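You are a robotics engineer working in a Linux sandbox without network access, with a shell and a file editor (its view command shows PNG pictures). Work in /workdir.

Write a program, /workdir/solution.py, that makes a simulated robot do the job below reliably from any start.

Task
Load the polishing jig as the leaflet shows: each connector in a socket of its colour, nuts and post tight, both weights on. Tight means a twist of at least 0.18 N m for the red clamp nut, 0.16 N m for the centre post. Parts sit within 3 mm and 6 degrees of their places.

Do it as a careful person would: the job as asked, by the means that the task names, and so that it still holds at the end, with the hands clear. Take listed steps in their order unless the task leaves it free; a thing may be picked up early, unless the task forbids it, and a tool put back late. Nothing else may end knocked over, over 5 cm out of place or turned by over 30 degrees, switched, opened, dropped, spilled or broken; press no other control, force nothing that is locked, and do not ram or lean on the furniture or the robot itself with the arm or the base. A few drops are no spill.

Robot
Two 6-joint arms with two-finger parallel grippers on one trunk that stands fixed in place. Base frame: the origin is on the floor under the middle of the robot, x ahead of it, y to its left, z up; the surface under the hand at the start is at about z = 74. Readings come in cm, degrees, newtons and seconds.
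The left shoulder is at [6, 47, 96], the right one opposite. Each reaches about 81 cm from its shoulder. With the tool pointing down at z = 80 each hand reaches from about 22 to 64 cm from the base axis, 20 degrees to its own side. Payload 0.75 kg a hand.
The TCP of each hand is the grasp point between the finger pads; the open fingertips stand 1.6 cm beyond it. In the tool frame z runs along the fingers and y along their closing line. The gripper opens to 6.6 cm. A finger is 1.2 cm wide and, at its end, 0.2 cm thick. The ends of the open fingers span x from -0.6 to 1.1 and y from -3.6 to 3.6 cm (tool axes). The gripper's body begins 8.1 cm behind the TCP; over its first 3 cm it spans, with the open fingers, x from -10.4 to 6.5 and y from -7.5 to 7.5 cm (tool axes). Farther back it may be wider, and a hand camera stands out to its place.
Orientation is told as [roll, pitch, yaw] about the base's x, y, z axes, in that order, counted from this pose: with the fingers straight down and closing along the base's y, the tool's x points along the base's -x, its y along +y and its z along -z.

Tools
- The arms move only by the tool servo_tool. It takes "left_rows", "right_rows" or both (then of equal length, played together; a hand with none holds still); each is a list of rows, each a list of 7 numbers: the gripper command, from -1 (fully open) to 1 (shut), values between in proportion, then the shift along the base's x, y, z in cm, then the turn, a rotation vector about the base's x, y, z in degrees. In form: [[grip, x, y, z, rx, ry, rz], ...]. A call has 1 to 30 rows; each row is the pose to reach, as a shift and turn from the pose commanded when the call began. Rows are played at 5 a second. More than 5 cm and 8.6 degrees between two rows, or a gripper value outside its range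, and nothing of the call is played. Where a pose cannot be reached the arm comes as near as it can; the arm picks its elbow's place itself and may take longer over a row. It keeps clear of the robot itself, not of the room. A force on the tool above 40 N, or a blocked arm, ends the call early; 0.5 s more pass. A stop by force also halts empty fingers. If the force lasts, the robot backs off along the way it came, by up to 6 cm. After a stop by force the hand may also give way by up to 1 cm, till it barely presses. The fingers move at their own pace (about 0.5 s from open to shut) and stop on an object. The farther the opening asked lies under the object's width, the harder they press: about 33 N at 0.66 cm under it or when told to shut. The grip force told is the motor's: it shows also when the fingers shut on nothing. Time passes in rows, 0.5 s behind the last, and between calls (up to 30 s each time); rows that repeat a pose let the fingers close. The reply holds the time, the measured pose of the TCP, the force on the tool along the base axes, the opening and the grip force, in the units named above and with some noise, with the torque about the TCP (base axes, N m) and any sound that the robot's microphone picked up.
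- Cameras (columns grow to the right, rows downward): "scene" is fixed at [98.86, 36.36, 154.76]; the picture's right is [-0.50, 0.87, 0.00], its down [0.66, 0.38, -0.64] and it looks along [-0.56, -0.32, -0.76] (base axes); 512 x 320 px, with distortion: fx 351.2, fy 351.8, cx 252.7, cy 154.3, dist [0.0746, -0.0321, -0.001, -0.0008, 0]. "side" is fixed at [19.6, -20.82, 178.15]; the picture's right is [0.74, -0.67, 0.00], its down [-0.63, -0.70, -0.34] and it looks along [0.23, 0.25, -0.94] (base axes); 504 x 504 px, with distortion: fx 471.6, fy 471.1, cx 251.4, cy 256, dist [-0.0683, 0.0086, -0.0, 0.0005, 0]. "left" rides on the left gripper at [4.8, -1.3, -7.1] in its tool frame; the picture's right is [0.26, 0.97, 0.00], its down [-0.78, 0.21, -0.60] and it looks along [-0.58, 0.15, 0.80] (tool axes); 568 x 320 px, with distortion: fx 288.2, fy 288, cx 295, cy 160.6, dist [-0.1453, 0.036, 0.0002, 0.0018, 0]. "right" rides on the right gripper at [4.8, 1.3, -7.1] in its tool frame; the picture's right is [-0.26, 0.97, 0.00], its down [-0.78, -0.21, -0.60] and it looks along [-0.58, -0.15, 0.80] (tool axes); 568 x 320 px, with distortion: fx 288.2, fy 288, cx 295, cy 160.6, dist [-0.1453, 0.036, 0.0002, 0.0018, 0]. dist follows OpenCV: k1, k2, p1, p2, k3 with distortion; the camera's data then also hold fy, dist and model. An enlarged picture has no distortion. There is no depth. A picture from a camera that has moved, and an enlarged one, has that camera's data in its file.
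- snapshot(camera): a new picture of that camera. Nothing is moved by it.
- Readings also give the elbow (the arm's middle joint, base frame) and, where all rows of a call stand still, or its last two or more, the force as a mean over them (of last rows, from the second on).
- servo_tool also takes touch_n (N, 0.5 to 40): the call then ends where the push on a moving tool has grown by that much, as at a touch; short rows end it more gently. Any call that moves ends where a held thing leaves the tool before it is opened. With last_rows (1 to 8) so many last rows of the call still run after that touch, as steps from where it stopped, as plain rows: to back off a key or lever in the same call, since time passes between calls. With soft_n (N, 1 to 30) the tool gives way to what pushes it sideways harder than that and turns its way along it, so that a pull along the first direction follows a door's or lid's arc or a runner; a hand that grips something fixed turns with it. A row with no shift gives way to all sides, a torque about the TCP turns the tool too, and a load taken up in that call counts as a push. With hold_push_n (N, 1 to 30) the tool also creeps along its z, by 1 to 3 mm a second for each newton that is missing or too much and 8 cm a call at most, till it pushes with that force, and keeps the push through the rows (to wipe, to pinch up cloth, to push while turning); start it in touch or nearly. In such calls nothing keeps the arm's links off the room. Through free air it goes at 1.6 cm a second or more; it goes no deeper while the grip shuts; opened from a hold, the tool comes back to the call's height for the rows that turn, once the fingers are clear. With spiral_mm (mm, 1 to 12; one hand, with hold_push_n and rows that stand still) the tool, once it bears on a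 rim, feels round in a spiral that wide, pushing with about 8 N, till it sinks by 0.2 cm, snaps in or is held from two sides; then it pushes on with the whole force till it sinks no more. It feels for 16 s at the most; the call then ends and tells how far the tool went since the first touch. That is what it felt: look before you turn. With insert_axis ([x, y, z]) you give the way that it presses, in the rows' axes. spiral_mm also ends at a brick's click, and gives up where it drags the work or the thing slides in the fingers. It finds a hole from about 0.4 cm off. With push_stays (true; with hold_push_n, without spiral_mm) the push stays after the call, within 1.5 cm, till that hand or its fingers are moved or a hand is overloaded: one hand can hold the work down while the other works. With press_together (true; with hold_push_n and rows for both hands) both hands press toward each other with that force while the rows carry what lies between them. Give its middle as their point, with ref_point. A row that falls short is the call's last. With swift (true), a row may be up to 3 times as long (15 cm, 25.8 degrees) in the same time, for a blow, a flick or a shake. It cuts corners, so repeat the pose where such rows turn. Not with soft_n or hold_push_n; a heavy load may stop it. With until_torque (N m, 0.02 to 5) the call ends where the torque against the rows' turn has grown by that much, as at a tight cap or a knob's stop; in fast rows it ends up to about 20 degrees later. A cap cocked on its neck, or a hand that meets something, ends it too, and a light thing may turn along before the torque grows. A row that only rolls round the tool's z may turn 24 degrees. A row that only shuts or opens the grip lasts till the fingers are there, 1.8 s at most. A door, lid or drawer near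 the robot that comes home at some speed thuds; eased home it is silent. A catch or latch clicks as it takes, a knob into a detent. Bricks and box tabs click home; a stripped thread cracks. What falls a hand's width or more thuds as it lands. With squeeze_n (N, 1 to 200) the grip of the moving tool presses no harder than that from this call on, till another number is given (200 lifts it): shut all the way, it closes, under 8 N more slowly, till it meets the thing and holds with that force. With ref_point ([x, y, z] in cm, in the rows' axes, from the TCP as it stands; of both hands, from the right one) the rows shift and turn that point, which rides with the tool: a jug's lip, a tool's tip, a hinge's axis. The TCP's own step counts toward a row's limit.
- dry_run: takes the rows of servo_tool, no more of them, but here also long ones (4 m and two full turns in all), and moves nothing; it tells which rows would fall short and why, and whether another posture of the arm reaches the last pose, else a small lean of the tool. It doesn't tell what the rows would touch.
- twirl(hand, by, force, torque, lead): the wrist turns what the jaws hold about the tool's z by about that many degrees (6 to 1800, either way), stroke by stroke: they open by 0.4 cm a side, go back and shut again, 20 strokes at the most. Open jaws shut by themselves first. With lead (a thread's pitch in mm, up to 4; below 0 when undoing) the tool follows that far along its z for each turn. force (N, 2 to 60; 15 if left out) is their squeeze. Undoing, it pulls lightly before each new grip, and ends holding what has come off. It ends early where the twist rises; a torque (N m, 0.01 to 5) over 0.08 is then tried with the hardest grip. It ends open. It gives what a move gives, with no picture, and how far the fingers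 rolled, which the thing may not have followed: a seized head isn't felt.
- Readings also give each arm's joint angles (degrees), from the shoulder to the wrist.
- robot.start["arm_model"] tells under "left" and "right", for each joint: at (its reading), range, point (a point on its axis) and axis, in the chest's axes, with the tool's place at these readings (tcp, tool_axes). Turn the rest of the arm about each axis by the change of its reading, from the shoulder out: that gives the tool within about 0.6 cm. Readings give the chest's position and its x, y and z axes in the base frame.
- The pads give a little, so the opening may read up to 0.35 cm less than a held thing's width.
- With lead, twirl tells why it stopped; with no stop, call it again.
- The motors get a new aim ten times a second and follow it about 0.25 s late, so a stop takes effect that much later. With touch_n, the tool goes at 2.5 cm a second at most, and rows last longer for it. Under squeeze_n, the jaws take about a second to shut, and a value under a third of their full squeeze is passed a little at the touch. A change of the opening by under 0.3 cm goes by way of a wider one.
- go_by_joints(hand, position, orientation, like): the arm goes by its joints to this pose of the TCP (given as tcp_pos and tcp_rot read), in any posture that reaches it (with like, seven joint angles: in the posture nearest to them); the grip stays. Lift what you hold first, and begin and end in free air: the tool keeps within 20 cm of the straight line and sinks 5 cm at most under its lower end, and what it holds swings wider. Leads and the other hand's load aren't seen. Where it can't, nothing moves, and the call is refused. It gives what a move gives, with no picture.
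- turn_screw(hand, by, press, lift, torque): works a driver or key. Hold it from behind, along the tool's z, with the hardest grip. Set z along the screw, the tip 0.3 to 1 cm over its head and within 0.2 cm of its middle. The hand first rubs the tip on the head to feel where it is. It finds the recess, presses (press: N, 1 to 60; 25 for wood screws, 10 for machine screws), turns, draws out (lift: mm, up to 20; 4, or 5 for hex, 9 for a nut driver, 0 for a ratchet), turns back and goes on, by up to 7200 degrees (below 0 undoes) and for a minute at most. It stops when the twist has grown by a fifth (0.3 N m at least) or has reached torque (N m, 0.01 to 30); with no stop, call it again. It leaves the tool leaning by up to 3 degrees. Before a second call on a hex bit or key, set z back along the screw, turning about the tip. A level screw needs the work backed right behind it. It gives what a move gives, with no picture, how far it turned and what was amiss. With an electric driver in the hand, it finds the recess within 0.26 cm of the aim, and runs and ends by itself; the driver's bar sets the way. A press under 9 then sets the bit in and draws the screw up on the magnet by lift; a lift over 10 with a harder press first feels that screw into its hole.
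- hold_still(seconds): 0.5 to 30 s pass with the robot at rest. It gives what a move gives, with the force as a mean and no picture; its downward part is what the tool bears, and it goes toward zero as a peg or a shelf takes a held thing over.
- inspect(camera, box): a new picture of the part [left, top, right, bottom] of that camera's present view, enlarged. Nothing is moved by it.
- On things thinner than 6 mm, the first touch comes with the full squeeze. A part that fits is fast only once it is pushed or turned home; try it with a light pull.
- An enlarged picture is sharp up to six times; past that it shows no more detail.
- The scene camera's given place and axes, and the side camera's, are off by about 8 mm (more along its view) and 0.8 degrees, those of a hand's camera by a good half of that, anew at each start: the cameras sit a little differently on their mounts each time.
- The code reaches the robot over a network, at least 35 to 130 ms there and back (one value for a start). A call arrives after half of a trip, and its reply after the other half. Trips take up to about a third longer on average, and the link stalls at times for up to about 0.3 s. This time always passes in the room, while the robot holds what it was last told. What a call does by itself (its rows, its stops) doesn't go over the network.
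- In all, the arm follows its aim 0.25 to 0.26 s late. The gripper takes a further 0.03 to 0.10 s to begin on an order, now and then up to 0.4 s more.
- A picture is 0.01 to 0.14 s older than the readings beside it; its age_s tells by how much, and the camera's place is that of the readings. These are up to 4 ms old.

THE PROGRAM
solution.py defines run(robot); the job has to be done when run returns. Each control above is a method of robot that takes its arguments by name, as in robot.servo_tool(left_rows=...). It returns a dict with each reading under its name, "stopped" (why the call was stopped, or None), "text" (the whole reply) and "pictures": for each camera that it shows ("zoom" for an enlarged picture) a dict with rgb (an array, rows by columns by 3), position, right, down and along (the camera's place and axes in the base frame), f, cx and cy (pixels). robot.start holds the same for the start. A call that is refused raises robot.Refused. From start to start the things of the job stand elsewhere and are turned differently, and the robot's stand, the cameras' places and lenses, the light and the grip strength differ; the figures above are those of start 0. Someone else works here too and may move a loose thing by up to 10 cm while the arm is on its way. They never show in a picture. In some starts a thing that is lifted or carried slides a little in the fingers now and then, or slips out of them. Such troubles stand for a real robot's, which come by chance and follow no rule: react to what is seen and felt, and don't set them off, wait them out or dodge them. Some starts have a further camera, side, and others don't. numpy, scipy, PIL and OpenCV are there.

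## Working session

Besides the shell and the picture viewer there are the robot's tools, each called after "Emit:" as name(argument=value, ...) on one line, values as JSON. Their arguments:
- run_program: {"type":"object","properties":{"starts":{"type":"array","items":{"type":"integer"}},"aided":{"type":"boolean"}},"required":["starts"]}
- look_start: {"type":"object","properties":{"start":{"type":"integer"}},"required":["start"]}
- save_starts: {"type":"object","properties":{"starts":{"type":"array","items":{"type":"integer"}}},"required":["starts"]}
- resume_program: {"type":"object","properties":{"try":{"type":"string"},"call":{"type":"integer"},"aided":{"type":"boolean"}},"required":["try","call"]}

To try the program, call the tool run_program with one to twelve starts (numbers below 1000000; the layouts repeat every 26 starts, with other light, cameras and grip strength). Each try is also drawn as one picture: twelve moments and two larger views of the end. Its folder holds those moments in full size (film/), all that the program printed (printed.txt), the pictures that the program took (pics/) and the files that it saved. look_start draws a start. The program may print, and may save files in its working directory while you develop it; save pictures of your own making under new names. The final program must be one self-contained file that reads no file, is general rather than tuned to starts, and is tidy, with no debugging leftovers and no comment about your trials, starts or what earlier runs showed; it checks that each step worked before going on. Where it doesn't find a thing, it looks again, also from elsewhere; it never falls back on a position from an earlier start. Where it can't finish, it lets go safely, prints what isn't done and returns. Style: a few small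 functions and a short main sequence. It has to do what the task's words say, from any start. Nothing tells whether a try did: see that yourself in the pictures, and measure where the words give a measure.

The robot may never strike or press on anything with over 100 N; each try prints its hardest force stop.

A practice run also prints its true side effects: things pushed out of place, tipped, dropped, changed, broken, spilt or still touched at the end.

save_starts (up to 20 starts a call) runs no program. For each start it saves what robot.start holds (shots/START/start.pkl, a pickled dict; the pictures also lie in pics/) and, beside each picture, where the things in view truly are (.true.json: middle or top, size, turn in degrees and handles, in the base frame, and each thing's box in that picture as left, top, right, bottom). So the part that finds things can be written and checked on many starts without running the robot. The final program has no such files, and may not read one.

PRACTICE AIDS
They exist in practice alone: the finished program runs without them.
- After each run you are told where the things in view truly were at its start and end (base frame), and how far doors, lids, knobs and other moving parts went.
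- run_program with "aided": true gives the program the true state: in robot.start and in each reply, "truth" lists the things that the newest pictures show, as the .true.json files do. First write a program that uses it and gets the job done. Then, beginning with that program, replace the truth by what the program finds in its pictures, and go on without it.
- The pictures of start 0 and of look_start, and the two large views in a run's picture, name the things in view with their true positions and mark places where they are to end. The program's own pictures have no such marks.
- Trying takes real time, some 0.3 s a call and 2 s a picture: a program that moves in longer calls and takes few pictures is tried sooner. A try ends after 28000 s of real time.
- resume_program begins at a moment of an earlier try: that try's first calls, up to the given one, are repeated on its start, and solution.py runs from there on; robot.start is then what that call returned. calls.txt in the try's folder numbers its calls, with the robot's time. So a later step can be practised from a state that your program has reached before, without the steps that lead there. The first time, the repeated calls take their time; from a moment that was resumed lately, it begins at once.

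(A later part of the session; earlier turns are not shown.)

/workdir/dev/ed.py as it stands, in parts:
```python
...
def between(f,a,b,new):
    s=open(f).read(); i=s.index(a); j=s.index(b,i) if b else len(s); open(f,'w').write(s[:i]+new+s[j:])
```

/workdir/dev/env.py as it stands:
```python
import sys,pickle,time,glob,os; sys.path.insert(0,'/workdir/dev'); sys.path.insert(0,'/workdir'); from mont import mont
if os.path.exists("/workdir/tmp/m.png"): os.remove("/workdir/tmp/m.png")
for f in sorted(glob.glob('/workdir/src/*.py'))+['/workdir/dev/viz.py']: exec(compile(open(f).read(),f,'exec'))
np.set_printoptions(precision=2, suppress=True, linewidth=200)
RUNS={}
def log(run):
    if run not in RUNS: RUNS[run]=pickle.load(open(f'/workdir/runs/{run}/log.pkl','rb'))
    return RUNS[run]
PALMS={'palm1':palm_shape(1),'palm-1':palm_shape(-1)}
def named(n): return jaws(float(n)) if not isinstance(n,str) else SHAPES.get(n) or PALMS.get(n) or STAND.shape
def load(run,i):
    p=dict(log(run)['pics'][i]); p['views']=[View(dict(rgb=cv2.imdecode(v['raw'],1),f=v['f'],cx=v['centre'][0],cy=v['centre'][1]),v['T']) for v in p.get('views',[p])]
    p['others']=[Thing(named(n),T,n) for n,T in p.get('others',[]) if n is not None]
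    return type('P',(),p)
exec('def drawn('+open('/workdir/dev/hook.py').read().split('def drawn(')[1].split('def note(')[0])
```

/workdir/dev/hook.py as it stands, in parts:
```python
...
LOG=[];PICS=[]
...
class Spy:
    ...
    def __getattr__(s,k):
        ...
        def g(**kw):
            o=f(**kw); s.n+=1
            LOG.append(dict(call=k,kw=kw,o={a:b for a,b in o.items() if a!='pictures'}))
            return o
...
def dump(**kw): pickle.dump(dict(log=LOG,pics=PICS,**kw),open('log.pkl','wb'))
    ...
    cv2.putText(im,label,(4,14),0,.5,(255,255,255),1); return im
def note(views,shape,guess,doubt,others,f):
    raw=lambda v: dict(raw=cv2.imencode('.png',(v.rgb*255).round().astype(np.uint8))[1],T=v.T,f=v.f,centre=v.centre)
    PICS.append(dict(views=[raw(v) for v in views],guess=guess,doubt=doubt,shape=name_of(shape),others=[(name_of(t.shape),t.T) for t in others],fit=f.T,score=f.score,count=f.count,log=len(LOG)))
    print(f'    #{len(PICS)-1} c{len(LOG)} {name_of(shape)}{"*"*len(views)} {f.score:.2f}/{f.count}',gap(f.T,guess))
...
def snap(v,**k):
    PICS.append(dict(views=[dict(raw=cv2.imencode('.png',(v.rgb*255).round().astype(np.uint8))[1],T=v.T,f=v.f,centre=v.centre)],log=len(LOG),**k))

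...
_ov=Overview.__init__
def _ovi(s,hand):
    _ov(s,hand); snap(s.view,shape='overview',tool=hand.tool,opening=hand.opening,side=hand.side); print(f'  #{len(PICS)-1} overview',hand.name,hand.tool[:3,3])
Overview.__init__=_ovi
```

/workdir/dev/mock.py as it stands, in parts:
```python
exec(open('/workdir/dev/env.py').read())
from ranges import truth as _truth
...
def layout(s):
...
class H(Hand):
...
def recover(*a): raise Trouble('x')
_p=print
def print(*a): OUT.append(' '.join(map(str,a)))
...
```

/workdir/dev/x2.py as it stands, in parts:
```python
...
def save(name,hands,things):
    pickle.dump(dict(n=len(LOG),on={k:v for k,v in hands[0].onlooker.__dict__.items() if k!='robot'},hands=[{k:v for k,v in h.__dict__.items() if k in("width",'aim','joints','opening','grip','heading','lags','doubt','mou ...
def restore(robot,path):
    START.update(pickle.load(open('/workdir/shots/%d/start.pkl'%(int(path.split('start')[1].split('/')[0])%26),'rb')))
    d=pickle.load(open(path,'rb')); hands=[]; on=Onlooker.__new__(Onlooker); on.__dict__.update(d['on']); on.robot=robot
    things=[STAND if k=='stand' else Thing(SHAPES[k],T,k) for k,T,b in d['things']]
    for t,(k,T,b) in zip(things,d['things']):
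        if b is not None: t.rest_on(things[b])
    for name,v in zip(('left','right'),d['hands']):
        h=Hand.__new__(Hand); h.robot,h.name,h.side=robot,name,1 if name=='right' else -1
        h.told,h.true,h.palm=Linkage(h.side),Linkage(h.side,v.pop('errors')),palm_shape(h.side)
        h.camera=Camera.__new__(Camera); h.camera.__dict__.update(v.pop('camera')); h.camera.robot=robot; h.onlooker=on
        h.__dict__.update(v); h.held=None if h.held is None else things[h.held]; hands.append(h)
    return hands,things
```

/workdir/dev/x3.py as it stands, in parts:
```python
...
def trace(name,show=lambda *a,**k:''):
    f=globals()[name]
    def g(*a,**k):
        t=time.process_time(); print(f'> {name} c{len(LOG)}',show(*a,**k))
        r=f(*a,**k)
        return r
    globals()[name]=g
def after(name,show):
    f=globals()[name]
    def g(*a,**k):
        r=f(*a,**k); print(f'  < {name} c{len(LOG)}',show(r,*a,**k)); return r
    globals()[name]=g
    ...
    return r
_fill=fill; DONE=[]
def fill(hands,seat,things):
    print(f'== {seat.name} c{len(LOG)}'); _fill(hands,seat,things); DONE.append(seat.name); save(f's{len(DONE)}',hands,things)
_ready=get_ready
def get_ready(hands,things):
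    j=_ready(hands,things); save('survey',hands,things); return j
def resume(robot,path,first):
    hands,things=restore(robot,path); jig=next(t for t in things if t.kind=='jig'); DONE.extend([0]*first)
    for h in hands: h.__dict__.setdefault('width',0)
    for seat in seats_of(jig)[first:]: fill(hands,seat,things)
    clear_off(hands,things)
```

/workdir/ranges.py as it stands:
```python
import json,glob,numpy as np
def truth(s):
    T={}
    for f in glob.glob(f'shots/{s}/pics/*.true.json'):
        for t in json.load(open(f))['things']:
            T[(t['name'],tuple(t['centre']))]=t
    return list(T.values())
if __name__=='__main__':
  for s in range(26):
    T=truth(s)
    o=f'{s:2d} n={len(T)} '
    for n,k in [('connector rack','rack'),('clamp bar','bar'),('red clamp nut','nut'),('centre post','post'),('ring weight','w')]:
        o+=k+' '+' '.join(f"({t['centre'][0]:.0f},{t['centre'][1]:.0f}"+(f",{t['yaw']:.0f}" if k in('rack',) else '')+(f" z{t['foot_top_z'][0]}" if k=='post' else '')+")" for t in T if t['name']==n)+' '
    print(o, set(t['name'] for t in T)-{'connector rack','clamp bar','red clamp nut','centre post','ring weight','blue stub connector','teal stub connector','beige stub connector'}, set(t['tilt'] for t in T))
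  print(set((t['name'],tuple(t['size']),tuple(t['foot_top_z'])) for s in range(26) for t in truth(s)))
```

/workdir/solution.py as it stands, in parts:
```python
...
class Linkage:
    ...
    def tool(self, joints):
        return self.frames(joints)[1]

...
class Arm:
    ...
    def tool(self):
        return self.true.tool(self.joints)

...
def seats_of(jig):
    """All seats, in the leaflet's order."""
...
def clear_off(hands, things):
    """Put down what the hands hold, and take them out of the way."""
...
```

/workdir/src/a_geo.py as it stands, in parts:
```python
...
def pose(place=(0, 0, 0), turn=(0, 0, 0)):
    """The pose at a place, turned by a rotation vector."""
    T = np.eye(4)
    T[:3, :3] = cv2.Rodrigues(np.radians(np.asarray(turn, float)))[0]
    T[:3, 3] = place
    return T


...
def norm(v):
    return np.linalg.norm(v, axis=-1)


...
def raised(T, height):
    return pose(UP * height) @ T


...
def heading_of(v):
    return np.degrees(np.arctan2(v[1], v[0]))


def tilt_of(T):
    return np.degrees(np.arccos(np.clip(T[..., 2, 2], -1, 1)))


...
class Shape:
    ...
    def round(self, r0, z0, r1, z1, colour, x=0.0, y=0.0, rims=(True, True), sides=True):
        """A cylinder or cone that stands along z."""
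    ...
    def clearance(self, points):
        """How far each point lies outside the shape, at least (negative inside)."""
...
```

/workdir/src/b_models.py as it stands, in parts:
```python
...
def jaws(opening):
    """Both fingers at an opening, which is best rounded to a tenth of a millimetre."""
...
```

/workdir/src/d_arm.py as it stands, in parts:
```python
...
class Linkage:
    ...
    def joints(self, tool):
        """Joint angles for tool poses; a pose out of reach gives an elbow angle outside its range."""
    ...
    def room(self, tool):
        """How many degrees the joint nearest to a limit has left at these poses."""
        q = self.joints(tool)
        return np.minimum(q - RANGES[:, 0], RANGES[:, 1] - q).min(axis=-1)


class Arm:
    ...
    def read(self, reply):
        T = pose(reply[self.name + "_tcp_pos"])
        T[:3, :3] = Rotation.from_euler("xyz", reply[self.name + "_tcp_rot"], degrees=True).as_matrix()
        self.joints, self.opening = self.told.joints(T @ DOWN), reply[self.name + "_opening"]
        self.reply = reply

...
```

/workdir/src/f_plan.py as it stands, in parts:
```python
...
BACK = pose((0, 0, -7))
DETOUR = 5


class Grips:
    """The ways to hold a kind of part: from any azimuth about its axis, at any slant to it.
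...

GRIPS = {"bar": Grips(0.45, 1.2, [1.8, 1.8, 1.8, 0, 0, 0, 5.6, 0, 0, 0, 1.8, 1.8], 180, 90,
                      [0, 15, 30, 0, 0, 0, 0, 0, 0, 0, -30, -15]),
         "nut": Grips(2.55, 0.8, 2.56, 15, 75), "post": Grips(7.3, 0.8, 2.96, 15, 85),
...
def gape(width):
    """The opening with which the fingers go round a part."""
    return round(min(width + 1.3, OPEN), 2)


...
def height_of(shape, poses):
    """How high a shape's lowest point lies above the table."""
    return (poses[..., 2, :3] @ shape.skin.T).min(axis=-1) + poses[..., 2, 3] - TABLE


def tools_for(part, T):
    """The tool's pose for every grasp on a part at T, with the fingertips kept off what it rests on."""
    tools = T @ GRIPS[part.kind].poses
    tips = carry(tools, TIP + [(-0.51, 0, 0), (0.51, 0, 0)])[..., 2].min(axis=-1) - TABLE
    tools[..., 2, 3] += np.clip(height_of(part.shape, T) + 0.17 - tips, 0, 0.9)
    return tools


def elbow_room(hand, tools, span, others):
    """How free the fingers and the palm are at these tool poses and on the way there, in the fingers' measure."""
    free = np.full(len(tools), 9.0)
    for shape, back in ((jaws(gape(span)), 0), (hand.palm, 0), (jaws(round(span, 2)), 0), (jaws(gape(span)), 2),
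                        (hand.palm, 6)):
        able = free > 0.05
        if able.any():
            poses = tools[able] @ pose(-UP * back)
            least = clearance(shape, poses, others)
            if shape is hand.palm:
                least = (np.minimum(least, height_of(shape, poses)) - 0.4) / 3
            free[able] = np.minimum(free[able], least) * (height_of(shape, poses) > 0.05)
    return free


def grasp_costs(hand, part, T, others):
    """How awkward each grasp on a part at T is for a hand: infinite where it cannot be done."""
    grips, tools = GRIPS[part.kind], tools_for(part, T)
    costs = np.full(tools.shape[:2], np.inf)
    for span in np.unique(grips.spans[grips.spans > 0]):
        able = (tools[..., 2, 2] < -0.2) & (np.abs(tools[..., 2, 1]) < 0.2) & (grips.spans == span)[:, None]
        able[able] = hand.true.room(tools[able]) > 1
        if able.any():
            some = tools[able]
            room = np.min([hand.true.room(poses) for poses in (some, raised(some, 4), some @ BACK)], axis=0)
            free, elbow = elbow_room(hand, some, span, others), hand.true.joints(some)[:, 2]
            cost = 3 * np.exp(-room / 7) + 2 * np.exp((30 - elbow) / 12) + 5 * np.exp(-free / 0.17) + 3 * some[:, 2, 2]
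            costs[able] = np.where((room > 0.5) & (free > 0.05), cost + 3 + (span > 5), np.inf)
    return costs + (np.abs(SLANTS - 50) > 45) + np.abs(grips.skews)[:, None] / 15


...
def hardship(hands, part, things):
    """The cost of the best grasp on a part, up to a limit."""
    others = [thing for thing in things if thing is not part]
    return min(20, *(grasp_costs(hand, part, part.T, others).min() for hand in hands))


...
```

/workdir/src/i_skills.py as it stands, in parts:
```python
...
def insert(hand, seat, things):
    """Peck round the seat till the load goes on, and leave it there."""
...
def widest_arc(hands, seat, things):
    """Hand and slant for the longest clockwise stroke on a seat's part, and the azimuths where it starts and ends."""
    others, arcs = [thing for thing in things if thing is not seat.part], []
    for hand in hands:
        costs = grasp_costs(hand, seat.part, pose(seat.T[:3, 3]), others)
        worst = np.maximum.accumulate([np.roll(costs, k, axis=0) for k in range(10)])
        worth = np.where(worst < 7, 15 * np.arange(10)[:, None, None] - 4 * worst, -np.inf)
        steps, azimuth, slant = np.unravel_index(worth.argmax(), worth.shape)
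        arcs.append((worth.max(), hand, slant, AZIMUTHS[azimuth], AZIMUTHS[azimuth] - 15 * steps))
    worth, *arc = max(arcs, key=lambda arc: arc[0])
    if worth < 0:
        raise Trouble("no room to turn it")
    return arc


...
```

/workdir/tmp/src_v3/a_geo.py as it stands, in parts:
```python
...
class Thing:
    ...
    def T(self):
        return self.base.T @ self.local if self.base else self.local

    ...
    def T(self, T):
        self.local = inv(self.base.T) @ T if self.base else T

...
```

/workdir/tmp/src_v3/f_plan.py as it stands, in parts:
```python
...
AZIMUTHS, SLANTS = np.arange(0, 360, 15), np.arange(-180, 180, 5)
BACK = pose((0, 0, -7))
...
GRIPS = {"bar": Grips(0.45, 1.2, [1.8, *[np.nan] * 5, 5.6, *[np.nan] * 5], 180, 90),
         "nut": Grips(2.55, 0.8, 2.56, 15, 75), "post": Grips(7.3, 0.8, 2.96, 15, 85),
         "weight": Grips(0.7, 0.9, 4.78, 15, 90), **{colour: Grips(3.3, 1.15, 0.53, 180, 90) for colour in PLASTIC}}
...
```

```bash
cd /workdir; python3 - <<'E'
import sys; sys.path.insert(0,'dev'); from ed import *
sub('src/i_skills.py',"""        costs = grasp_costs(hand, seat.part, pose(seat.T[:3, 3]), others)
""","""        costs = grasp_costs(hand, seat.part, pose(seat.T[:3, 3]), others)
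        costs[np.abs(hand.true.joints(pose(seat.T[:3, 3]) @ GRIPS[seat.kind].poses)[..., 5]) > 140] = np.inf
""")
E
pkill -f dev/mock.py; cat tmp/m0.txt tmp/m1.txt | awk '$1>=24'; (OMP_NUM_THREADS=1 python3 dev/mock.py '[3,5,15,25]' > tmp/m0.txt &  OMP_NUM_THREADS=1 python3 dev/mock.py '[14,23,24,2]' > tmp/m1.txt; wait); cat tmp/m0.txt tmp/m1.txt
```

```text
3 (56, 2) bl:L5/0+0> bl:R50/1+3 bl:L40/1+3 be:L30/0+2 be:L25/0+1 te:L30/0+1 te:L40/1+4 ba:L50/5+9 ba:L25/2+2 ba:L35/1+2 nu:L45/1+3 ~L60 nu:R45/1+3 ~L120 nu:R35/2+2 ~R90 po:R45/1+2 ~L90 we:R40/1+1 we:R40/1+3 cpu 56
5 (51, 2) bl:L35/1+4 bl:L25/1+1 be:L15/0+1 be:L15/0+1 te:L25/0+1 te:L30/0+2 ba:L45/2+3 ba:L20/0+2 ba:R40ss/5+1> ba:R20/1+2 nu:R40/1+2 ~L90 nu:R35/1+2 ~L135 nu:R45/4+2 ~R120 po:L25/0+1 ~L120 we:R30/0+1 we:R30/1+2 cpu 60
15 (56, -8) bl:L10/0+0> bl:R30/0+1 bl:L15/0+0> bl:R40/1+3 be:L50/3+4 be:L40/2+3 te:L50/1+5 te:L15/0+0> te:R15/0+1 ba:R35/2+3 ba:R25/1+1 Trouble with the bar on the teal connectors: no way to reach it. nu:R35/1+1 ~R105 nu:R35/2+1 ~R120 nu:L40/3+1> nu:R20/0+1 ~R135 po:R25/0+1 ~R135 we:R25/0+1 we:R30/2+2 cpu 62
25 (51, 2) ! nu:L45/6+1> bl:L45/1+4 bl:L30/1+1 be:L15/0+1 be:L20/0+1 te:L25/0+1 te:L30/1+2 ba:L40/1+3 ba:L20/0+2 ba:L-25/2+2 nu:L35/1+1 ~L90 nu:R40/1+1 ~L135 nu:R25/1+1 ~R120 po:R35/1+2 ~L120 we:R35/1+1 we:R40/4+2 cpu 57
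14 (51, 2) bl:L35/1+4 bl:L25/1+1 be:L15/0+1 be:L20/0+1 te:L25/0+1 te:L30/0+2 ba:L40s/3+3 ba:R45ss/7+2 Trouble with the bar on the teal connectors: no way to reach it. nu:R40/1+2 ~L90 nu:R40/1+1 ~L135 nu:R25/1+1 ~R120 po:R35/1+2 ~L120 we:L25/0+1 we:R35/1+2 cpu 68
23 (56, 2) bl:L5/0+0> bl:R50/2+2 bl:L35/1+2 be:L25/1+3 be:L25/0+1 te:L30/0+1 te:L40/1+4 ba:L50/4+9 ba:L25/2+2 ba:L35s/3+2 nu:L45/1+3 ~L60 nu:R45/1+3 ~L120 Trouble with the nut at the teal connectors: no way to reach it. po:R45/1+2 ~L90 we:R40/1+1 we:R40/2+3 cpu 64
24 (56, -3) bl:L5/0+0> bl:R40/1+2 bl:L40/2+5 be:L30/2+3 be:L35/1+2 te:L40/1+2 te:L10/0+0> te:R30/1+2 ba:L10/0+0> ba:R45/3+6 ba:L35/2+3 ba:L45/5+3 nu:R45/1+2 ~R75 nu:R40/1+1 ~L90 nu:R145/2+2> nu:L45/1+3 ~R135 po:R35/1+1 ~R105 we:R30/1+1 we:R35/1+2 cpu 72
2 (51, 7) bl:L20/0+2 bl:L20/0+1 be:L10/0+1 be:L5/0+1 te:L15/0+0 te:L20/0+1 ba:L30/1+2 ba:L20/1+1 ba:L30/2+1 nu:L25/1+1 ~L135 nu:R45/1+3 ~L135 nu:R145/2+2> nu:L35/1+1 ~L135 po:L15/0+1 ~L135 we:L20/0+0 we:R45/2+3 cpu 105
```

```bash
cd /workdir; cat > tmp/t10.py <<'E'
exec(open('/workdir/dev/mock.py').read().split("if __name__")[0]); print=_p
for s,kind,xy in ((14,'bar',(63,6)),(15,'bar',(67,-8)),(23,'nut',None)):
    TH,jig=layout(s); hands=[H(-1),H(1)]
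    if xy is None:
        print([(t.kind,t.T[:3,3].round(1).tolist(),round(tilt_of(t.T)),round(heading_of(t.T[:,2])),round(hardship(hands,t,TH),1)) for t in TH if t.kind in('nut','post','weight')]); p=max((t for t in TH if t.kind==kind),key=lambda t:hardship(hands,t,TH))
    else: p=min((t for t in TH if t.kind==kind),key=lambda t:norm(t.T[:2,3]-xy))
    o=[t for t in TH if t is not p]; print(s,p.T[:3,3],heading_of(p.T[:,0]))
    tools=tools_for(p,p.T); rows=[]
    for h in hands:
        for a in range(24):
            for k in range(72):
                T=tools[a,k]
                if T[2,2]<-.1 and abs(T[2,1])<.5 and h.true.room(T)>-3:
                    sp=GRIPS[kind].spans[a] or 4
                    c=[min(clearance(sh,T[None],o)[0],height_of(sh,T)) for sh in (jaws(gape(sp)),h.palm)]
                    if min(c)>-1: rows.append((h.name,AZIMUTHS[a],SLANTS[k],f'head {heading_of(T[:,2]):.0f} roll {T[2,1]:.2f} room {h.true.room(T):.1f} {h.true.room(raised(T,4)):.1f} {h.true.room(T@BACK):.1f} free {c[0]:.2f} {c[1]:.2f}',h.true.joints(T).round()))
    for r in rows[:45]: print(*r)
E
python3 tmp/t10.py
```

```text
14 [63.1  6.5 74. ] -102.0
L 30 45 head -72 roll 0.00 room -3.0 2.0 12.9 free 0.17 1.87 [ 27.  72.  36.  44.  46. -70.]
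L 30 50 head -72 roll 0.00 room -1.5 3.7 13.3 free 0.17 1.00 [ 26.  71.  42.  55.  42. -80.]
L 30 55 head -72 roll 0.00 room -1.1 4.3 12.8 free 0.17 0.13 [ 25.  70.  46.  66.  41. -91.]
L 30 60 head -72 roll 0.00 room -1.4 4.2 11.7 free 0.17 -0.73 [  24.   71.   48.   77.   41. -101.]
L 45 35 head -57 roll 0.00 room -1.2 3.2 15.8 free 0.17 2.01 [ 31.  70.  35.  21.  44. -37.]
L 45 40 head -57 roll 0.00 room 2.4 7.0 18.2 free 0.17 2.01 [ 30.  67.  45.  30.  35. -46.]
L 45 45 head -57 roll 0.00 room 4.4 9.1 13.4 free 0.17 1.87 [ 30.  65.  51.  42.  29. -59.]
L 45 50 head -57 roll 0.00 room 5.3 10.4 11.1 free 0.17 1.00 [ 29.  64.  56.  59.  25. -76.]
L 45 55 head -57 roll 0.00 room 5.6 10.8 12.4 free 0.17 0.13 [ 29.  64.  60.  79.  23. -95.]
L 45 60 head -57 roll 0.00 room 5.2 10.6 16.3 free 0.00 -0.73 [  28.   64.   63.   98.   25. -114.]
L 60 35 head -42 roll 0.00 room 2.3 6.7 18.2 free 0.17 1.93 [ 34.  67.  42.   8.  36. -13.]
L 60 40 head -42 roll 0.00 room 5.4 9.9 8.1 free 0.17 1.72 [ 34.  64.  51.  12.  26. -17.]
L 60 45 head -42 roll 0.00 room 3.8 7.1 -0.8 free 0.17 1.42 [ 34.  62.  57.  21.  17. -26.]
L 60 60 head -42 roll 0.00 room -0.2 -2.5 -3.9 free 0.04 -0.73 [  33.   61.   69.  142.   13. -148.]
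L 75 35 head -27 roll 0.00 room 2.1 6.5 18.5 free 0.17 0.87 [ 37.  67.  42. -10.  37.  16.]
L 75 40 head -27 roll 0.00 room 5.2 9.8 8.9 free 0.17 0.74 [ 37.  64.  51. -15.  26.  21.]
L 75 45 head -27 roll 0.00 room 4.7 7.9 0.4 free -0.21 0.68 [ 38.  62.  57. -25.  18.  32.]
L 75 50 head -27 roll 0.00 room -2.1 0.3 -3.8 free -0.28 0.00 [ 38.  61.  62. -50.  11.  56.]
L 75 60 head -27 roll 0.00 room 0.8 -1.2 2.3 free -0.66 -0.84 [  38.   62.   69. -135.   14.  141.]
L 90 35 head -12 roll 0.00 room -1.9 2.5 15.2 free 0.17 0.75 [ 40.  71.  34. -22.  45.  39.]
L 90 40 head -12 roll 0.00 room 1.8 6.4 17.6 free 0.10 0.13 [ 41.  67.  44. -31.  37.  48.]
L 90 45 head -12 roll 0.00 room 3.8 8.6 15.3 free -0.14 -0.33 [ 41.  65.  50. -43.  30.  61.]
L 90 50 head -12 roll 0.00 room 4.8 9.8 13.1 free -0.31 -0.75 [ 42.  64.  55. -59.  26.  77.]
L 105 50 head 3 roll 0.00 room -2.7 2.5 12.2 free 0.17 -0.78 [ 45.  72.  39. -54.  45.  80.]
L 210 -50 head -72 roll 0.00 room -1.2 4.0 13.2 free 0.17 -0.63 [26. 71. 44. 56. 42. 98.]
L 210 -45 head -72 roll 0.00 room -2.3 2.8 13.1 free 0.17 0.68 [ 26.  72.  39.  46.  45. 108.]
L 225 -50 head -57 roll 0.00 room 5.5 10.6 11.0 free 0.17 -0.63 [ 29.  64.  58.  62.  24. 101.]
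L 225 -45 head -57 roll 0.00 room 4.8 9.7 12.8 free 0.17 0.68 [ 30.  64.  53.  45.  28. 119.]
L 225 -40 head -57 roll 0.00 room 3.2 7.9 17.8 free 0.17 1.98 [ 30.  66.  47.  31.  34. 132.]
L 225 -35 head -57 roll 0.00 room 0.4 4.8 16.6 free 0.17 2.01 [ 31.  69.  39.  22.  42. 141.]
L 240 -45 head -42 roll 0.00 room 2.4 5.6 -1.9 free 0.17 0.68 [ 34.  62.  59.  23.  15. 152.]
L 240 -40 head -42 roll 0.00 room 6.2 4.7 6.8 free 0.17 1.98 [ 34.  63.  54.  13.  24. 162.]
L 240 -35 head -42 roll 0.00 room 1.5 0.7 3.9 free 0.17 2.01 [ 34.  66.  46.   8.  34. 166.]
L 240 -30 head -42 roll 0.00 room -1.3 -1.7 0.2 free 0.17 1.89 [ 34.  70.  35.   6.  45. 169.]
L 255 -50 head -27 roll 0.00 room -2.9 -0.8 -3.8 free -0.28 -0.63 [  38.   61.   64.  -56.   10. -118.]
L 255 -45 head -27 roll 0.00 room 3.4 6.4 -0.6 free -0.04 0.57 [  38.   62.   59.  -28.   16. -146.]
L 255 -40 head -27 roll 0.00 room 6.0 8.6 7.6 free 0.17 0.83 [  37.   63.   53.  -16.   25. -157.]
L 255 -35 head -27 roll 0.00 room 3.4 3.8 7.8 free 0.17 0.83 [  37.   66.   46.  -10.   34. -163.]
L 255 -30 head -27 roll 0.00 room -1.0 0.8 3.2 free 0.17 0.93 [  37.   70.   34.   -7.   46. -167.]
L 270 -45 head -12 roll 0.00 room 4.3 9.2 14.7 free -0.15 -0.35 [  41.   65.   52.  -45.   29. -117.]
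L 270 -40 head -12 roll 0.00 room 2.7 7.3 18.1 free -0.15 -0.18 [  41.   67.   46.  -33.   35. -130.]
L 270 -35 head -12 roll 0.00 room -0.3 4.2 16.0 free -0.02 0.27 [  40.   70.   38.  -23.   43. -139.]
15 [66.8 -8.4 74. ] -71.0
R 75 55 head 4 roll 0.00 room -2.1 3.3 13.6 free -0.42 -0.71 [ 41.  71.  44. -64.  33.  83.]
R 90 40 head 19 roll 0.00 room -2.5 2.3 15.6 free 0.17 -0.11 [ 35.  72.  35. -18.  36.  27.]
R 90 45 head 19 roll 0.00 room 0.9 5.7 7.6 free -0.25 -0.33 [ 36.  68.  44. -27.  26.  37.]
R 90 50 head 19 roll 0.00 room 2.6 7.6 2.7 free -0.71 -0.54 [ 36.  67.  51. -44.  19.  53.]
R 120 45 head 49 roll 0.00 room 0.0 4.9 10.6 free -0.26 0.64 [ 28.  69.  42.  31.  29. -43.]
R 120 50 head 49 roll 0.00 room 1.8 6.9 6.4 free -0.56 0.00 [ 28.  67.  49.  47.  22. -59.]
R 120 55 head 49 roll 0.00 room 2.6 6.9 6.5 free -0.89 -0.56 [ 27.  67.  54.  70.  19. -82.]
R 300 -50 head 49 roll 0.00 room 2.2 7.3 6.0 free -0.76 -0.63 [ 28.  67.  51.  50.  21. 118.]
R 300 -45 head 49 roll 0.00 room 0.8 5.8 9.7 free -0.61 0.33 [ 28.  68.  45.  33.  27. 135.]
R 300 -40 head 49 roll 0.00 room -1.9 2.8 15.9 free -0.16 1.03 [ 29.  71.  37.  22.  36. 146.]
[('weight', [59.4, -23.9, 74.0], 0, 0, np.float64(0.4)), ('weight', [70.6, -21.3, 74.0], 0, 0, np.float64(3.4)), ('nut', [36.7, -8.2, 73.9], 0, 0, np.float64(0.3)), ('nut', [35.1, -27.0, 73.9], 0, 0, np.float64(0.3)), ('nut', [55.4, -12.7, 77.1], 162, 169, 20), ('post', [38.2, -16.1, 74.0], 0, 0, np.float64(0.0))]
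23 [ 55.44 -12.69  77.09] -11.000000000000009
R 0 115 head -11 roll 0.00 room 15.3 20.5 25.2 free 0.06 -0.29 [ 48.  54.  78. -67.  43. -71.]
R 0 120 head -11 roll 0.00 room 16.0 21.0 26.2 free 0.06 0.89 [ 47.  53.  76. -58.  42. -80.]
R 0 125 head -11 roll 0.00 room 16.3 21.1 26.6 free 0.04 1.69 [ 46.  53.  74. -49.  42. -90.]
R 0 130 head -11 roll 0.00 room 16.1 20.7 26.4 free 0.03 1.98 [ 44.  53.  71. -39.  44. -99.]
R 0 135 head -11 roll 0.00 room 15.5 19.9 25.6 free -0.01 2.00 [  43.   54.   67.  -30.   46. -107.]
R 0 140 head -11 roll 0.00 room 14.4 18.6 24.2 free -0.04 2.00 [  41.   55.   63.  -23.   50. -115.]
R 0 145 head -11 roll 0.00 room 12.8 16.8 22.1 free 0.00 2.01 [  40.   56.   59.  -16.   55. -121.]
R 0 150 head -11 roll 0.00 room 10.6 14.4 19.1 free 0.06 2.01 [  39.   59.   53.  -10.   60. -126.]
R 0 155 head -11 roll 0.00 room 7.6 11.3 15.2 free 0.09 8.48 [  37.   62.   47.   -6.   67. -130.]
R 0 160 head -11 roll 0.00 room 3.6 7.0 9.5 free 0.10 8.35 [  36.   66.   38.   -2.   75. -133.]
R 15 115 head -29 roll 0.08 room 6.9 11.9 14.1 free -0.04 -0.22 [ 50.  62.  60. -56.  62. -77.]
R 15 120 head -30 roll 0.08 room 7.7 12.4 15.2 free -0.04 0.88 [ 49.  62.  58. -49.  62. -82.]
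R 15 125 head -31 roll 0.08 room 8.1 12.6 15.8 free -0.04 1.52 [ 48.  61.  57. -43.  62. -88.]
R 15 130 head -32 roll 0.08 room 8.1 12.5 15.8 free -0.04 1.63 [ 46.  61.  54. -37.  63. -93.]
R 15 135 head -34 roll 0.08 room 7.7 11.8 15.3 free -0.04 1.63 [ 45.  62.  51. -31.  64. -98.]
R 15 140 head -36 roll 0.08 room 6.8 10.7 14.1 free -0.04 1.60 [  43.   63.   48.  -25.   67. -103.]
R 15 145 head -39 roll 0.08 room 5.3 9.1 12.1 free -0.04 1.66 [  42.   64.   44.  -19.   70. -108.]
R 15 150 head -45 roll 0.08 room 3.1 6.7 9.0 free -0.04 1.72 [  40.   66.   38.  -14.   75. -111.]
R 15 155 head -56 roll 0.08 room -0.1 3.2 3.8 free -0.04 8.11 [  39.   69.   31.   -9.   80. -115.]
R 75 -145 head 114 roll 0.30 room -2.1 2.8 2.3 free -0.49 1.66 [ 22.  71.  37.  44.  78. -79.]
R 75 -140 head 111 roll 0.30 room -0.9 4.1 3.9 free -0.53 1.51 [ 21.  70.  42.  49.  76. -83.]
R 75 -135 head 109 roll 0.30 room -0.4 4.8 4.6 free -0.52 1.05 [ 20.  70.  46.  55.  74. -88.]
R 75 -130 head 107 roll 0.30 room -0.4 5.0 4.5 free -0.55 0.22 [ 19.  70.  48.  61.  73. -92.]
R 75 -125 head 105 roll 0.30 room -0.9 4.8 3.9 free -0.54 -0.61 [ 18.  70.  51.  66.  73. -97.]
R 90 -160 head 119 roll 0.31 room -1.8 2.1 2.3 free -0.52 4.78 [ 27.  71.  31.  27.  80. -55.]
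R 90 -155 head 113 roll 0.31 room 2.5 6.6 8.6 free -0.52 4.94 [ 25.  67.  41.  32.  73. -59.]
R 90 -150 head 107 roll 0.31 room 5.2 9.6 12.2 free -0.52 4.20 [ 24.  64.  48.  37.  68. -65.]
R 90 -145 head 103 roll 0.31 room 7.1 11.7 14.6 free -0.52 2.90 [ 23.  62.  54.  44.  63. -70.]
R 90 -140 head 99 roll 0.31 room 8.3 13.1 16.1 free -0.52 1.65 [ 22.  61.  59.  50.  60. -77.]
R 90 -135 head 96 roll 0.31 room 9.0 14.0 16.9 free -0.52 1.06 [ 21.  60.  63.  57.  58. -83.]
R 90 -130 head 94 roll 0.31 room 9.2 14.4 17.1 free -0.52 0.47 [ 20.  60.  67.  65.  57. -90.]
R 90 -125 head 91 roll 0.31 room 9.0 14.4 16.7 free -0.52 -0.19 [ 19.  60.  69.  72.  57. -97.]
R 90 -120 head 89 roll 0.31 room 8.4 14.0 15.7 free -0.52 -0.64 [  19.   61.   72.   80.   57. -104.]
R 105 -165 head 122 roll 0.30 room -2.9 0.7 0.1 free -0.49 3.91 [ 29.  72.  27.  20.  82. -36.]
R 105 -160 head 111 roll 0.30 room 3.7 7.6 10.4 free -0.49 4.23 [ 28.  66.  42.  24.  72. -41.]
R 105 -155 head 102 roll 0.30 room 7.8 11.9 15.8 free -0.49 4.48 [ 27.  61.  51.  29.  64. -45.]
R 105 -150 head 96 roll 0.30 room 10.8 15.0 19.5 free -0.49 4.73 [ 26.  59.  58.  34.  57. -51.]
R 105 -145 head 90 roll 0.30 room 12.9 17.4 22.3 free -0.49 4.18 [ 25.  56.  64.  41.  51. -58.]
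R 105 -140 head 86 roll 0.30 room 14.4 19.1 24.2 free -0.49 3.11 [ 24.  55.  70.  49.  47. -66.]
R 105 -135 head 83 roll 0.30 room 15.4 20.4 25.4 free -0.49 1.32 [ 24.  54.  74.  59.  43. -75.]
R 105 -130 head 80 roll 0.30 room 15.9 21.1 25.9 free -0.49 0.59 [ 23.  53.  78.  69.  41. -85.]
R 105 -125 head 77 roll 0.30 room 15.9 21.3 25.8 free -0.49 0.07 [ 22.  53.  82.  80.  41. -96.]
R 105 -120 head 75 roll 0.30 room 15.4 21.1 25.0 free -0.49 -0.53 [  22.   54.   84.   91.   42. -106.]
R 105 -115 head 73 roll 0.30 room 14.5 20.4 23.6 free -0.49 -0.68 [  21.   55.   87.  101.   45. -116.]
R 120 -165 head 117 roll 0.27 room 0.6 4.2 6.1 free -0.43 3.67 [ 30.  69.  34.  17.  77. -21.]
```

```bash
cd /workdir; for r in runs/026_* runs/027_*; do echo $r $(stat -c %y $r | cut -c12-19) calls $(wc -l < $r/calls.txt) last: $(tail -1 $r/calls.txt | cut -c1-60) $(grep cpu $r/printed.txt | tail -1); done; ls -la --time-style=full-iso runs/027_start0 | head -30; nproc; free -g; df -h /workdir | tail -1; du -sh runs
```

```text
runs/026_start0 21:51:21 calls 1277 last: 1277 1873.0 s servo_tool c1277 cpu 96 pics 342
runs/026_start1 21:49:37 calls 1222 last: 1222 2285.2 s servo_tool c1222 cpu 94 pics 403
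runs/026_start3 21:30:00 calls 687 last: 687 936.2 s inspect c687 cpu 53 pics 203
runs/027_start0 22:11:13 calls 347 last: 347 454.6 s servo_tool c347 cpu 32 pics 140
runs/027_start1 22:15:19 calls 475 last: 475 678.2 s servo_tool c475 cpu 45 pics 201
runs/027_start3 22:22:07 calls 723 last: 723 933.6 s servo_tool c723 cpu 98 pics 259
runs/027_start5 22:11:14 calls 342 last: 342 455.2 s servo_tool c342 cpu 36 pics 154
runs/027_start8 22:12:17 calls 397 last: 397 475.7 s servo_tool c397 cpu 37 pics 156
runs/027_start9 22:02:26 calls 24 last: 24 50.7 s inspect c24 cpu 2 pics 10
total 41232
drwxr-xr-x  4 agent agent     4096 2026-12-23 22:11:13.647297976 +0000 .
drwxr-xr-x 41 agent agent     4096 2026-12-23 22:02:05.539274858 +0000 ..
-rw-r--r--  1 agent agent     7454 1970-01-01 00:00:00.000000000 +0000 calls.txt
drwxr-xr-x  2 agent agent     4096 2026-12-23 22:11:13.611297975 +0000 film
-rw-r--r--  1 agent agent  1522081 1970-01-01 00:00:00.000000000 +0000 film.png
-rw-r--r--  1 agent agent 40475765 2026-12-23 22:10:52.859297099 +0000 log.pkl
drwxr-xr-x  2 agent agent    12288 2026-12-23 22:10:49.711049352 +0000 pics
-rw-r--r--  1 agent agent     1208 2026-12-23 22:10:52.863297100 +0000 printed.txt
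-rw-r--r--  1 agent agent    86558 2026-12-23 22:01:25.531006729 +0000 solution.py
-rw-r--r--  1 agent agent    40344 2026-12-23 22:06:36.096477573 +0000 state_s1.pkl
-rw-r--r--  1 agent agent    38568 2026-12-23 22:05:37.612953452 +0000 state_survey.pkl
-rw-r--r--  1 agent agent    10841 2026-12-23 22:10:52.859297099 +0000 trace.txt
2
               total        used        free      shared  buff/cache   available
Mem:               3           0           3           0           0           3
Swap:              0           0           0
/dev/vda        252G  3.1G   79G   4% /
1.6G	runs
```

```bash
cd /workdir; python3 - <<'E'
import sys; sys.path.insert(0,'dev'); from ed import *
f='src/f_plan.py'
sub(f,"""Grips(0.45, 1.2, [1.8, 1.8, 1.8, 0, 0, 0, 5.6, 0, 0, 0, 1.8, 1.8], 180, 90,
                      [0, 15, 30, 0, 0, 0, 0, 0, 0, 0, -30, -15]),""","""Grips(0.45, 1.2, [1.8, 1.8, 1.8, 1.8, 0, 0, 5.6, 0, 0, 1.8, 1.8, 1.8], 180, 90,
                      [0, 15, 30, 45, 0, 0, 0, 0, 0, -45, -30, -15]),""")
sub(f,"DETOUR = 5\n","DETOUR, GRAZE = 5, -0.15\n")
sub(f,"able = free > 0.05","able = free > GRAZE")
sub(f,"free[able] = np.minimum(free[able], least) * (height_of(shape, poses) > 0.05)","free[able] = np.where(height_of(shape, poses) > 0.05, np.minimum(free[able], least), GRAZE)")
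sub(f,"(room > 0.5) & (free > 0.05)","(room > 0.5) & (free > GRAZE)")
sub(f,"least = (np.minimum(least, height_of(shape, poses)) - 0.4) / 3","least = np.minimum(least, height_of(shape, poses)) - 0.5\n                least = np.minimum(least / 3, least)")
# dev hooks
f='dev/hook.py'
sub(f,"def note(views","""_BLOB=open('blob.bin','wb')
def keep(v):
    b=cv2.imencode('.png',(v.rgb*255).round().astype(np.uint8))[1].tobytes(); at=_BLOB.tell(); _BLOB.write(b); _BLOB.flush()
    return dict(at=(at,len(b)),T=v.T,f=v.f,centre=v.centre)
def note(views""")
sub(f,"    raw=lambda v: dict(raw=cv2.imencode('.png',(v.rgb*255).round().astype(np.uint8))[1],T=v.T,f=v.f,centre=v.centre)\n","    raw=keep\n")
sub(f,"views=[dict(raw=cv2.imencode('.png',(v.rgb*255).round().astype(np.uint8))[1],T=v.T,f=v.f,centre=v.centre)]","views=[keep(v)]")
between(f,"def _ovi(","Overview.__init__=_ovi","""def _ovi(s,eye,*a):
    _ov(s,eye,*a); h=isinstance(eye,Hand); snap(s.view,shape='overview',**(dict(tool=eye.tool,opening=eye.opening,side=eye.side) if h else {})); print(f'  #{len(PICS)-1} overview',eye.name,eye.tool[:3,3] if h else '')
""")
sub(f,"            LOG.append(dict(call=k,kw=kw,o={a:b for a,b in o.items() if a!='pictures'}))","            LOG.append(dict(call=k,kw=kw,o={a:b for a,b in o.items() if a not in('pictures','truth')},truth=pickle.dumps(o.get('truth')) if k=='inspect' else None))")
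f='dev/env.py'
sub(f,"cv2.imdecode(v['raw'],1)","cv2.imdecode(v['raw'] if 'raw' in v else np.fromfile(f'/workdir/runs/{run}/blob.bin',np.uint8,v['at'][1],offset=v['at'][0]),1)")
f='dev/x2.py'
sub(f,"things.index(t.base) if t.base else None) for t in things])","things.index(t.base) if t.base else None) for t in things],cleared=[t.cleared for t in things])")
sub(f,"    for t,(k,T,b) in zip(things,d['things']):","    for t,c in zip(things,d.get('cleared',[])): t.cleared=c\n    for t,(k,T,b) in zip(things,d['things']):")
f='dev/x3.py'
between(f,"_fill=fill","",'''_fill=fill; DONE=[]
def fill(hands,seats,things):
    print(f'== {seats[0].name} c{len(LOG)} t{LOG[-1]["o"].get("time_s") if LOG else 0}'); _fill(hands,seats,things); DONE.append(1); save(f's{len(DONE)}',hands,things); dump()
_ready=get_ready
def get_ready(hands,things):
    j=_ready(hands,things); save('survey',hands,things); print('THINGS',*[f'{t.kind}{t.T[:3,3].round(1).tolist()}/{tilt_of(t.T):.0f}' for t in things]); return j
after('clearing_leg',lambda r,*a:r and (r[3].kind,r[2][:3,3]))
after('miss_of',lambda r,*a:np.array(r))
after('stands',lambda r,*a:r)
trace('recover'); trace('screw'); trace('stroke',lambda h,p,g,a,b,s:f'{a} {b} {s}')
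TROUBLES=[]; _recover=recover
class Enough(Exception): pass
def recover(hands,part,things):
    TROUBLES.append(1); dump()
    if len(TROUBLES)>MOST or len(LOG)>2600: print('Stopped by dev'); raise Enough
    _recover(hands,part,things); print('THINGS',*[f'{t.kind}{t.T[:3,3].round(1).tolist()}/{tilt_of(t.T):.0f}' for t in things if t.kind in GRIPS])
MOST=6
_run2=run
def run(robot):
    with suppress(Enough): _run2(robot)
def resume(robot,path,first):
    hands,things=restore(robot,path); jig=next(t for t in things if t.kind=='jig'); DONE.extend([0]*first)
    seats=seats_of(jig)
    for k in range(first,len(seats)): fill(hands,seats[k:],things)
    print('The jig is loaded.'); clear_off(hands,things)
''')
E
sed -i 's/^_p=print/_p=print/' dev/mock.py; (OMP_NUM_THREADS=1 python3 dev/mock.py '[14,11]' > tmp/m0.txt &  OMP_NUM_THREADS=1 python3 dev/mock.py '[23,15]' > tmp/m1.txt; wait); cat tmp/m0.txt tmp/m1.txt; ./mk.sh dev/x2.py dev/x3.py; python3 -m pyflakes solution.py 2>/dev/null | head
```

```text
14 (51, 2) bl:L35/1+4 bl:L25/1+1 be:L15/0+1 be:L20/0+1 te:L25/0+1 te:L30/0+2 ba:L40s/3+3 ba:L45sss/6+3 ba:R45ss/7+1> ba:L30/1+1 nu:R40/1+2 ~L90 nu:R40/1+1 ~L135 nu:R25/1+1 ~R120 po:R35/1+2 ~L120 we:L25/1+1 we:R35/1+2 cpu 85
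11 (51, -8) ! po:L30/1+0> ! nu:R40/7+1> bl:R45/3+1 bl:L40/3+4 be:L35/1+3 be:L35/1+2 te:L40/1+2 te:L10/0+0> te:R10/1+0 ba:R30/1+1 ba:L35/2+3 ba:L50sss/7+4 nu:R25/0+1 ~R135 nu:R20/1+0 ~R135 nu:L50/3+3 ~R135 po:R15/0+1 ~R135 we:R15/0+0 we:R30/1+2 cpu 92
23 (56, 2) bl:L5/0+0> bl:R50/2+3 bl:L35/2+2 be:L25/1+3 be:L25/0+1 te:L30/0+1 te:L40/1+4 ba:L50/4+9 ba:L25/2+2 ba:L35s/3+2 nu:L45/1+3 ~L60 nu:R45/1+3 ~L120 nu:R120/6+1> nu:L40/1+2 ~R90 po:R45/1+2 ~L90 we:R40/1+1 we:R40/2+3 cpu 76
15 (56, -8) bl:L10/0+0> bl:R30/0+1 bl:L15/0+0> bl:R40/1+3 be:L50/3+4 be:L40/2+3 te:L50/1+5 te:L15/0+0> te:R15/0+1 ba:R35/2+3 ba:R25/1+1 Trouble with the bar on the teal connectors: no way to reach it. nu:R35/1+1 ~R105 nu:R35/2+1 ~R120 nu:L40/3+1> nu:R20/0+1 ~R135 po:R25/0+1 ~R135 we:R25/0+1 we:R30/2+2 cpu 76
```

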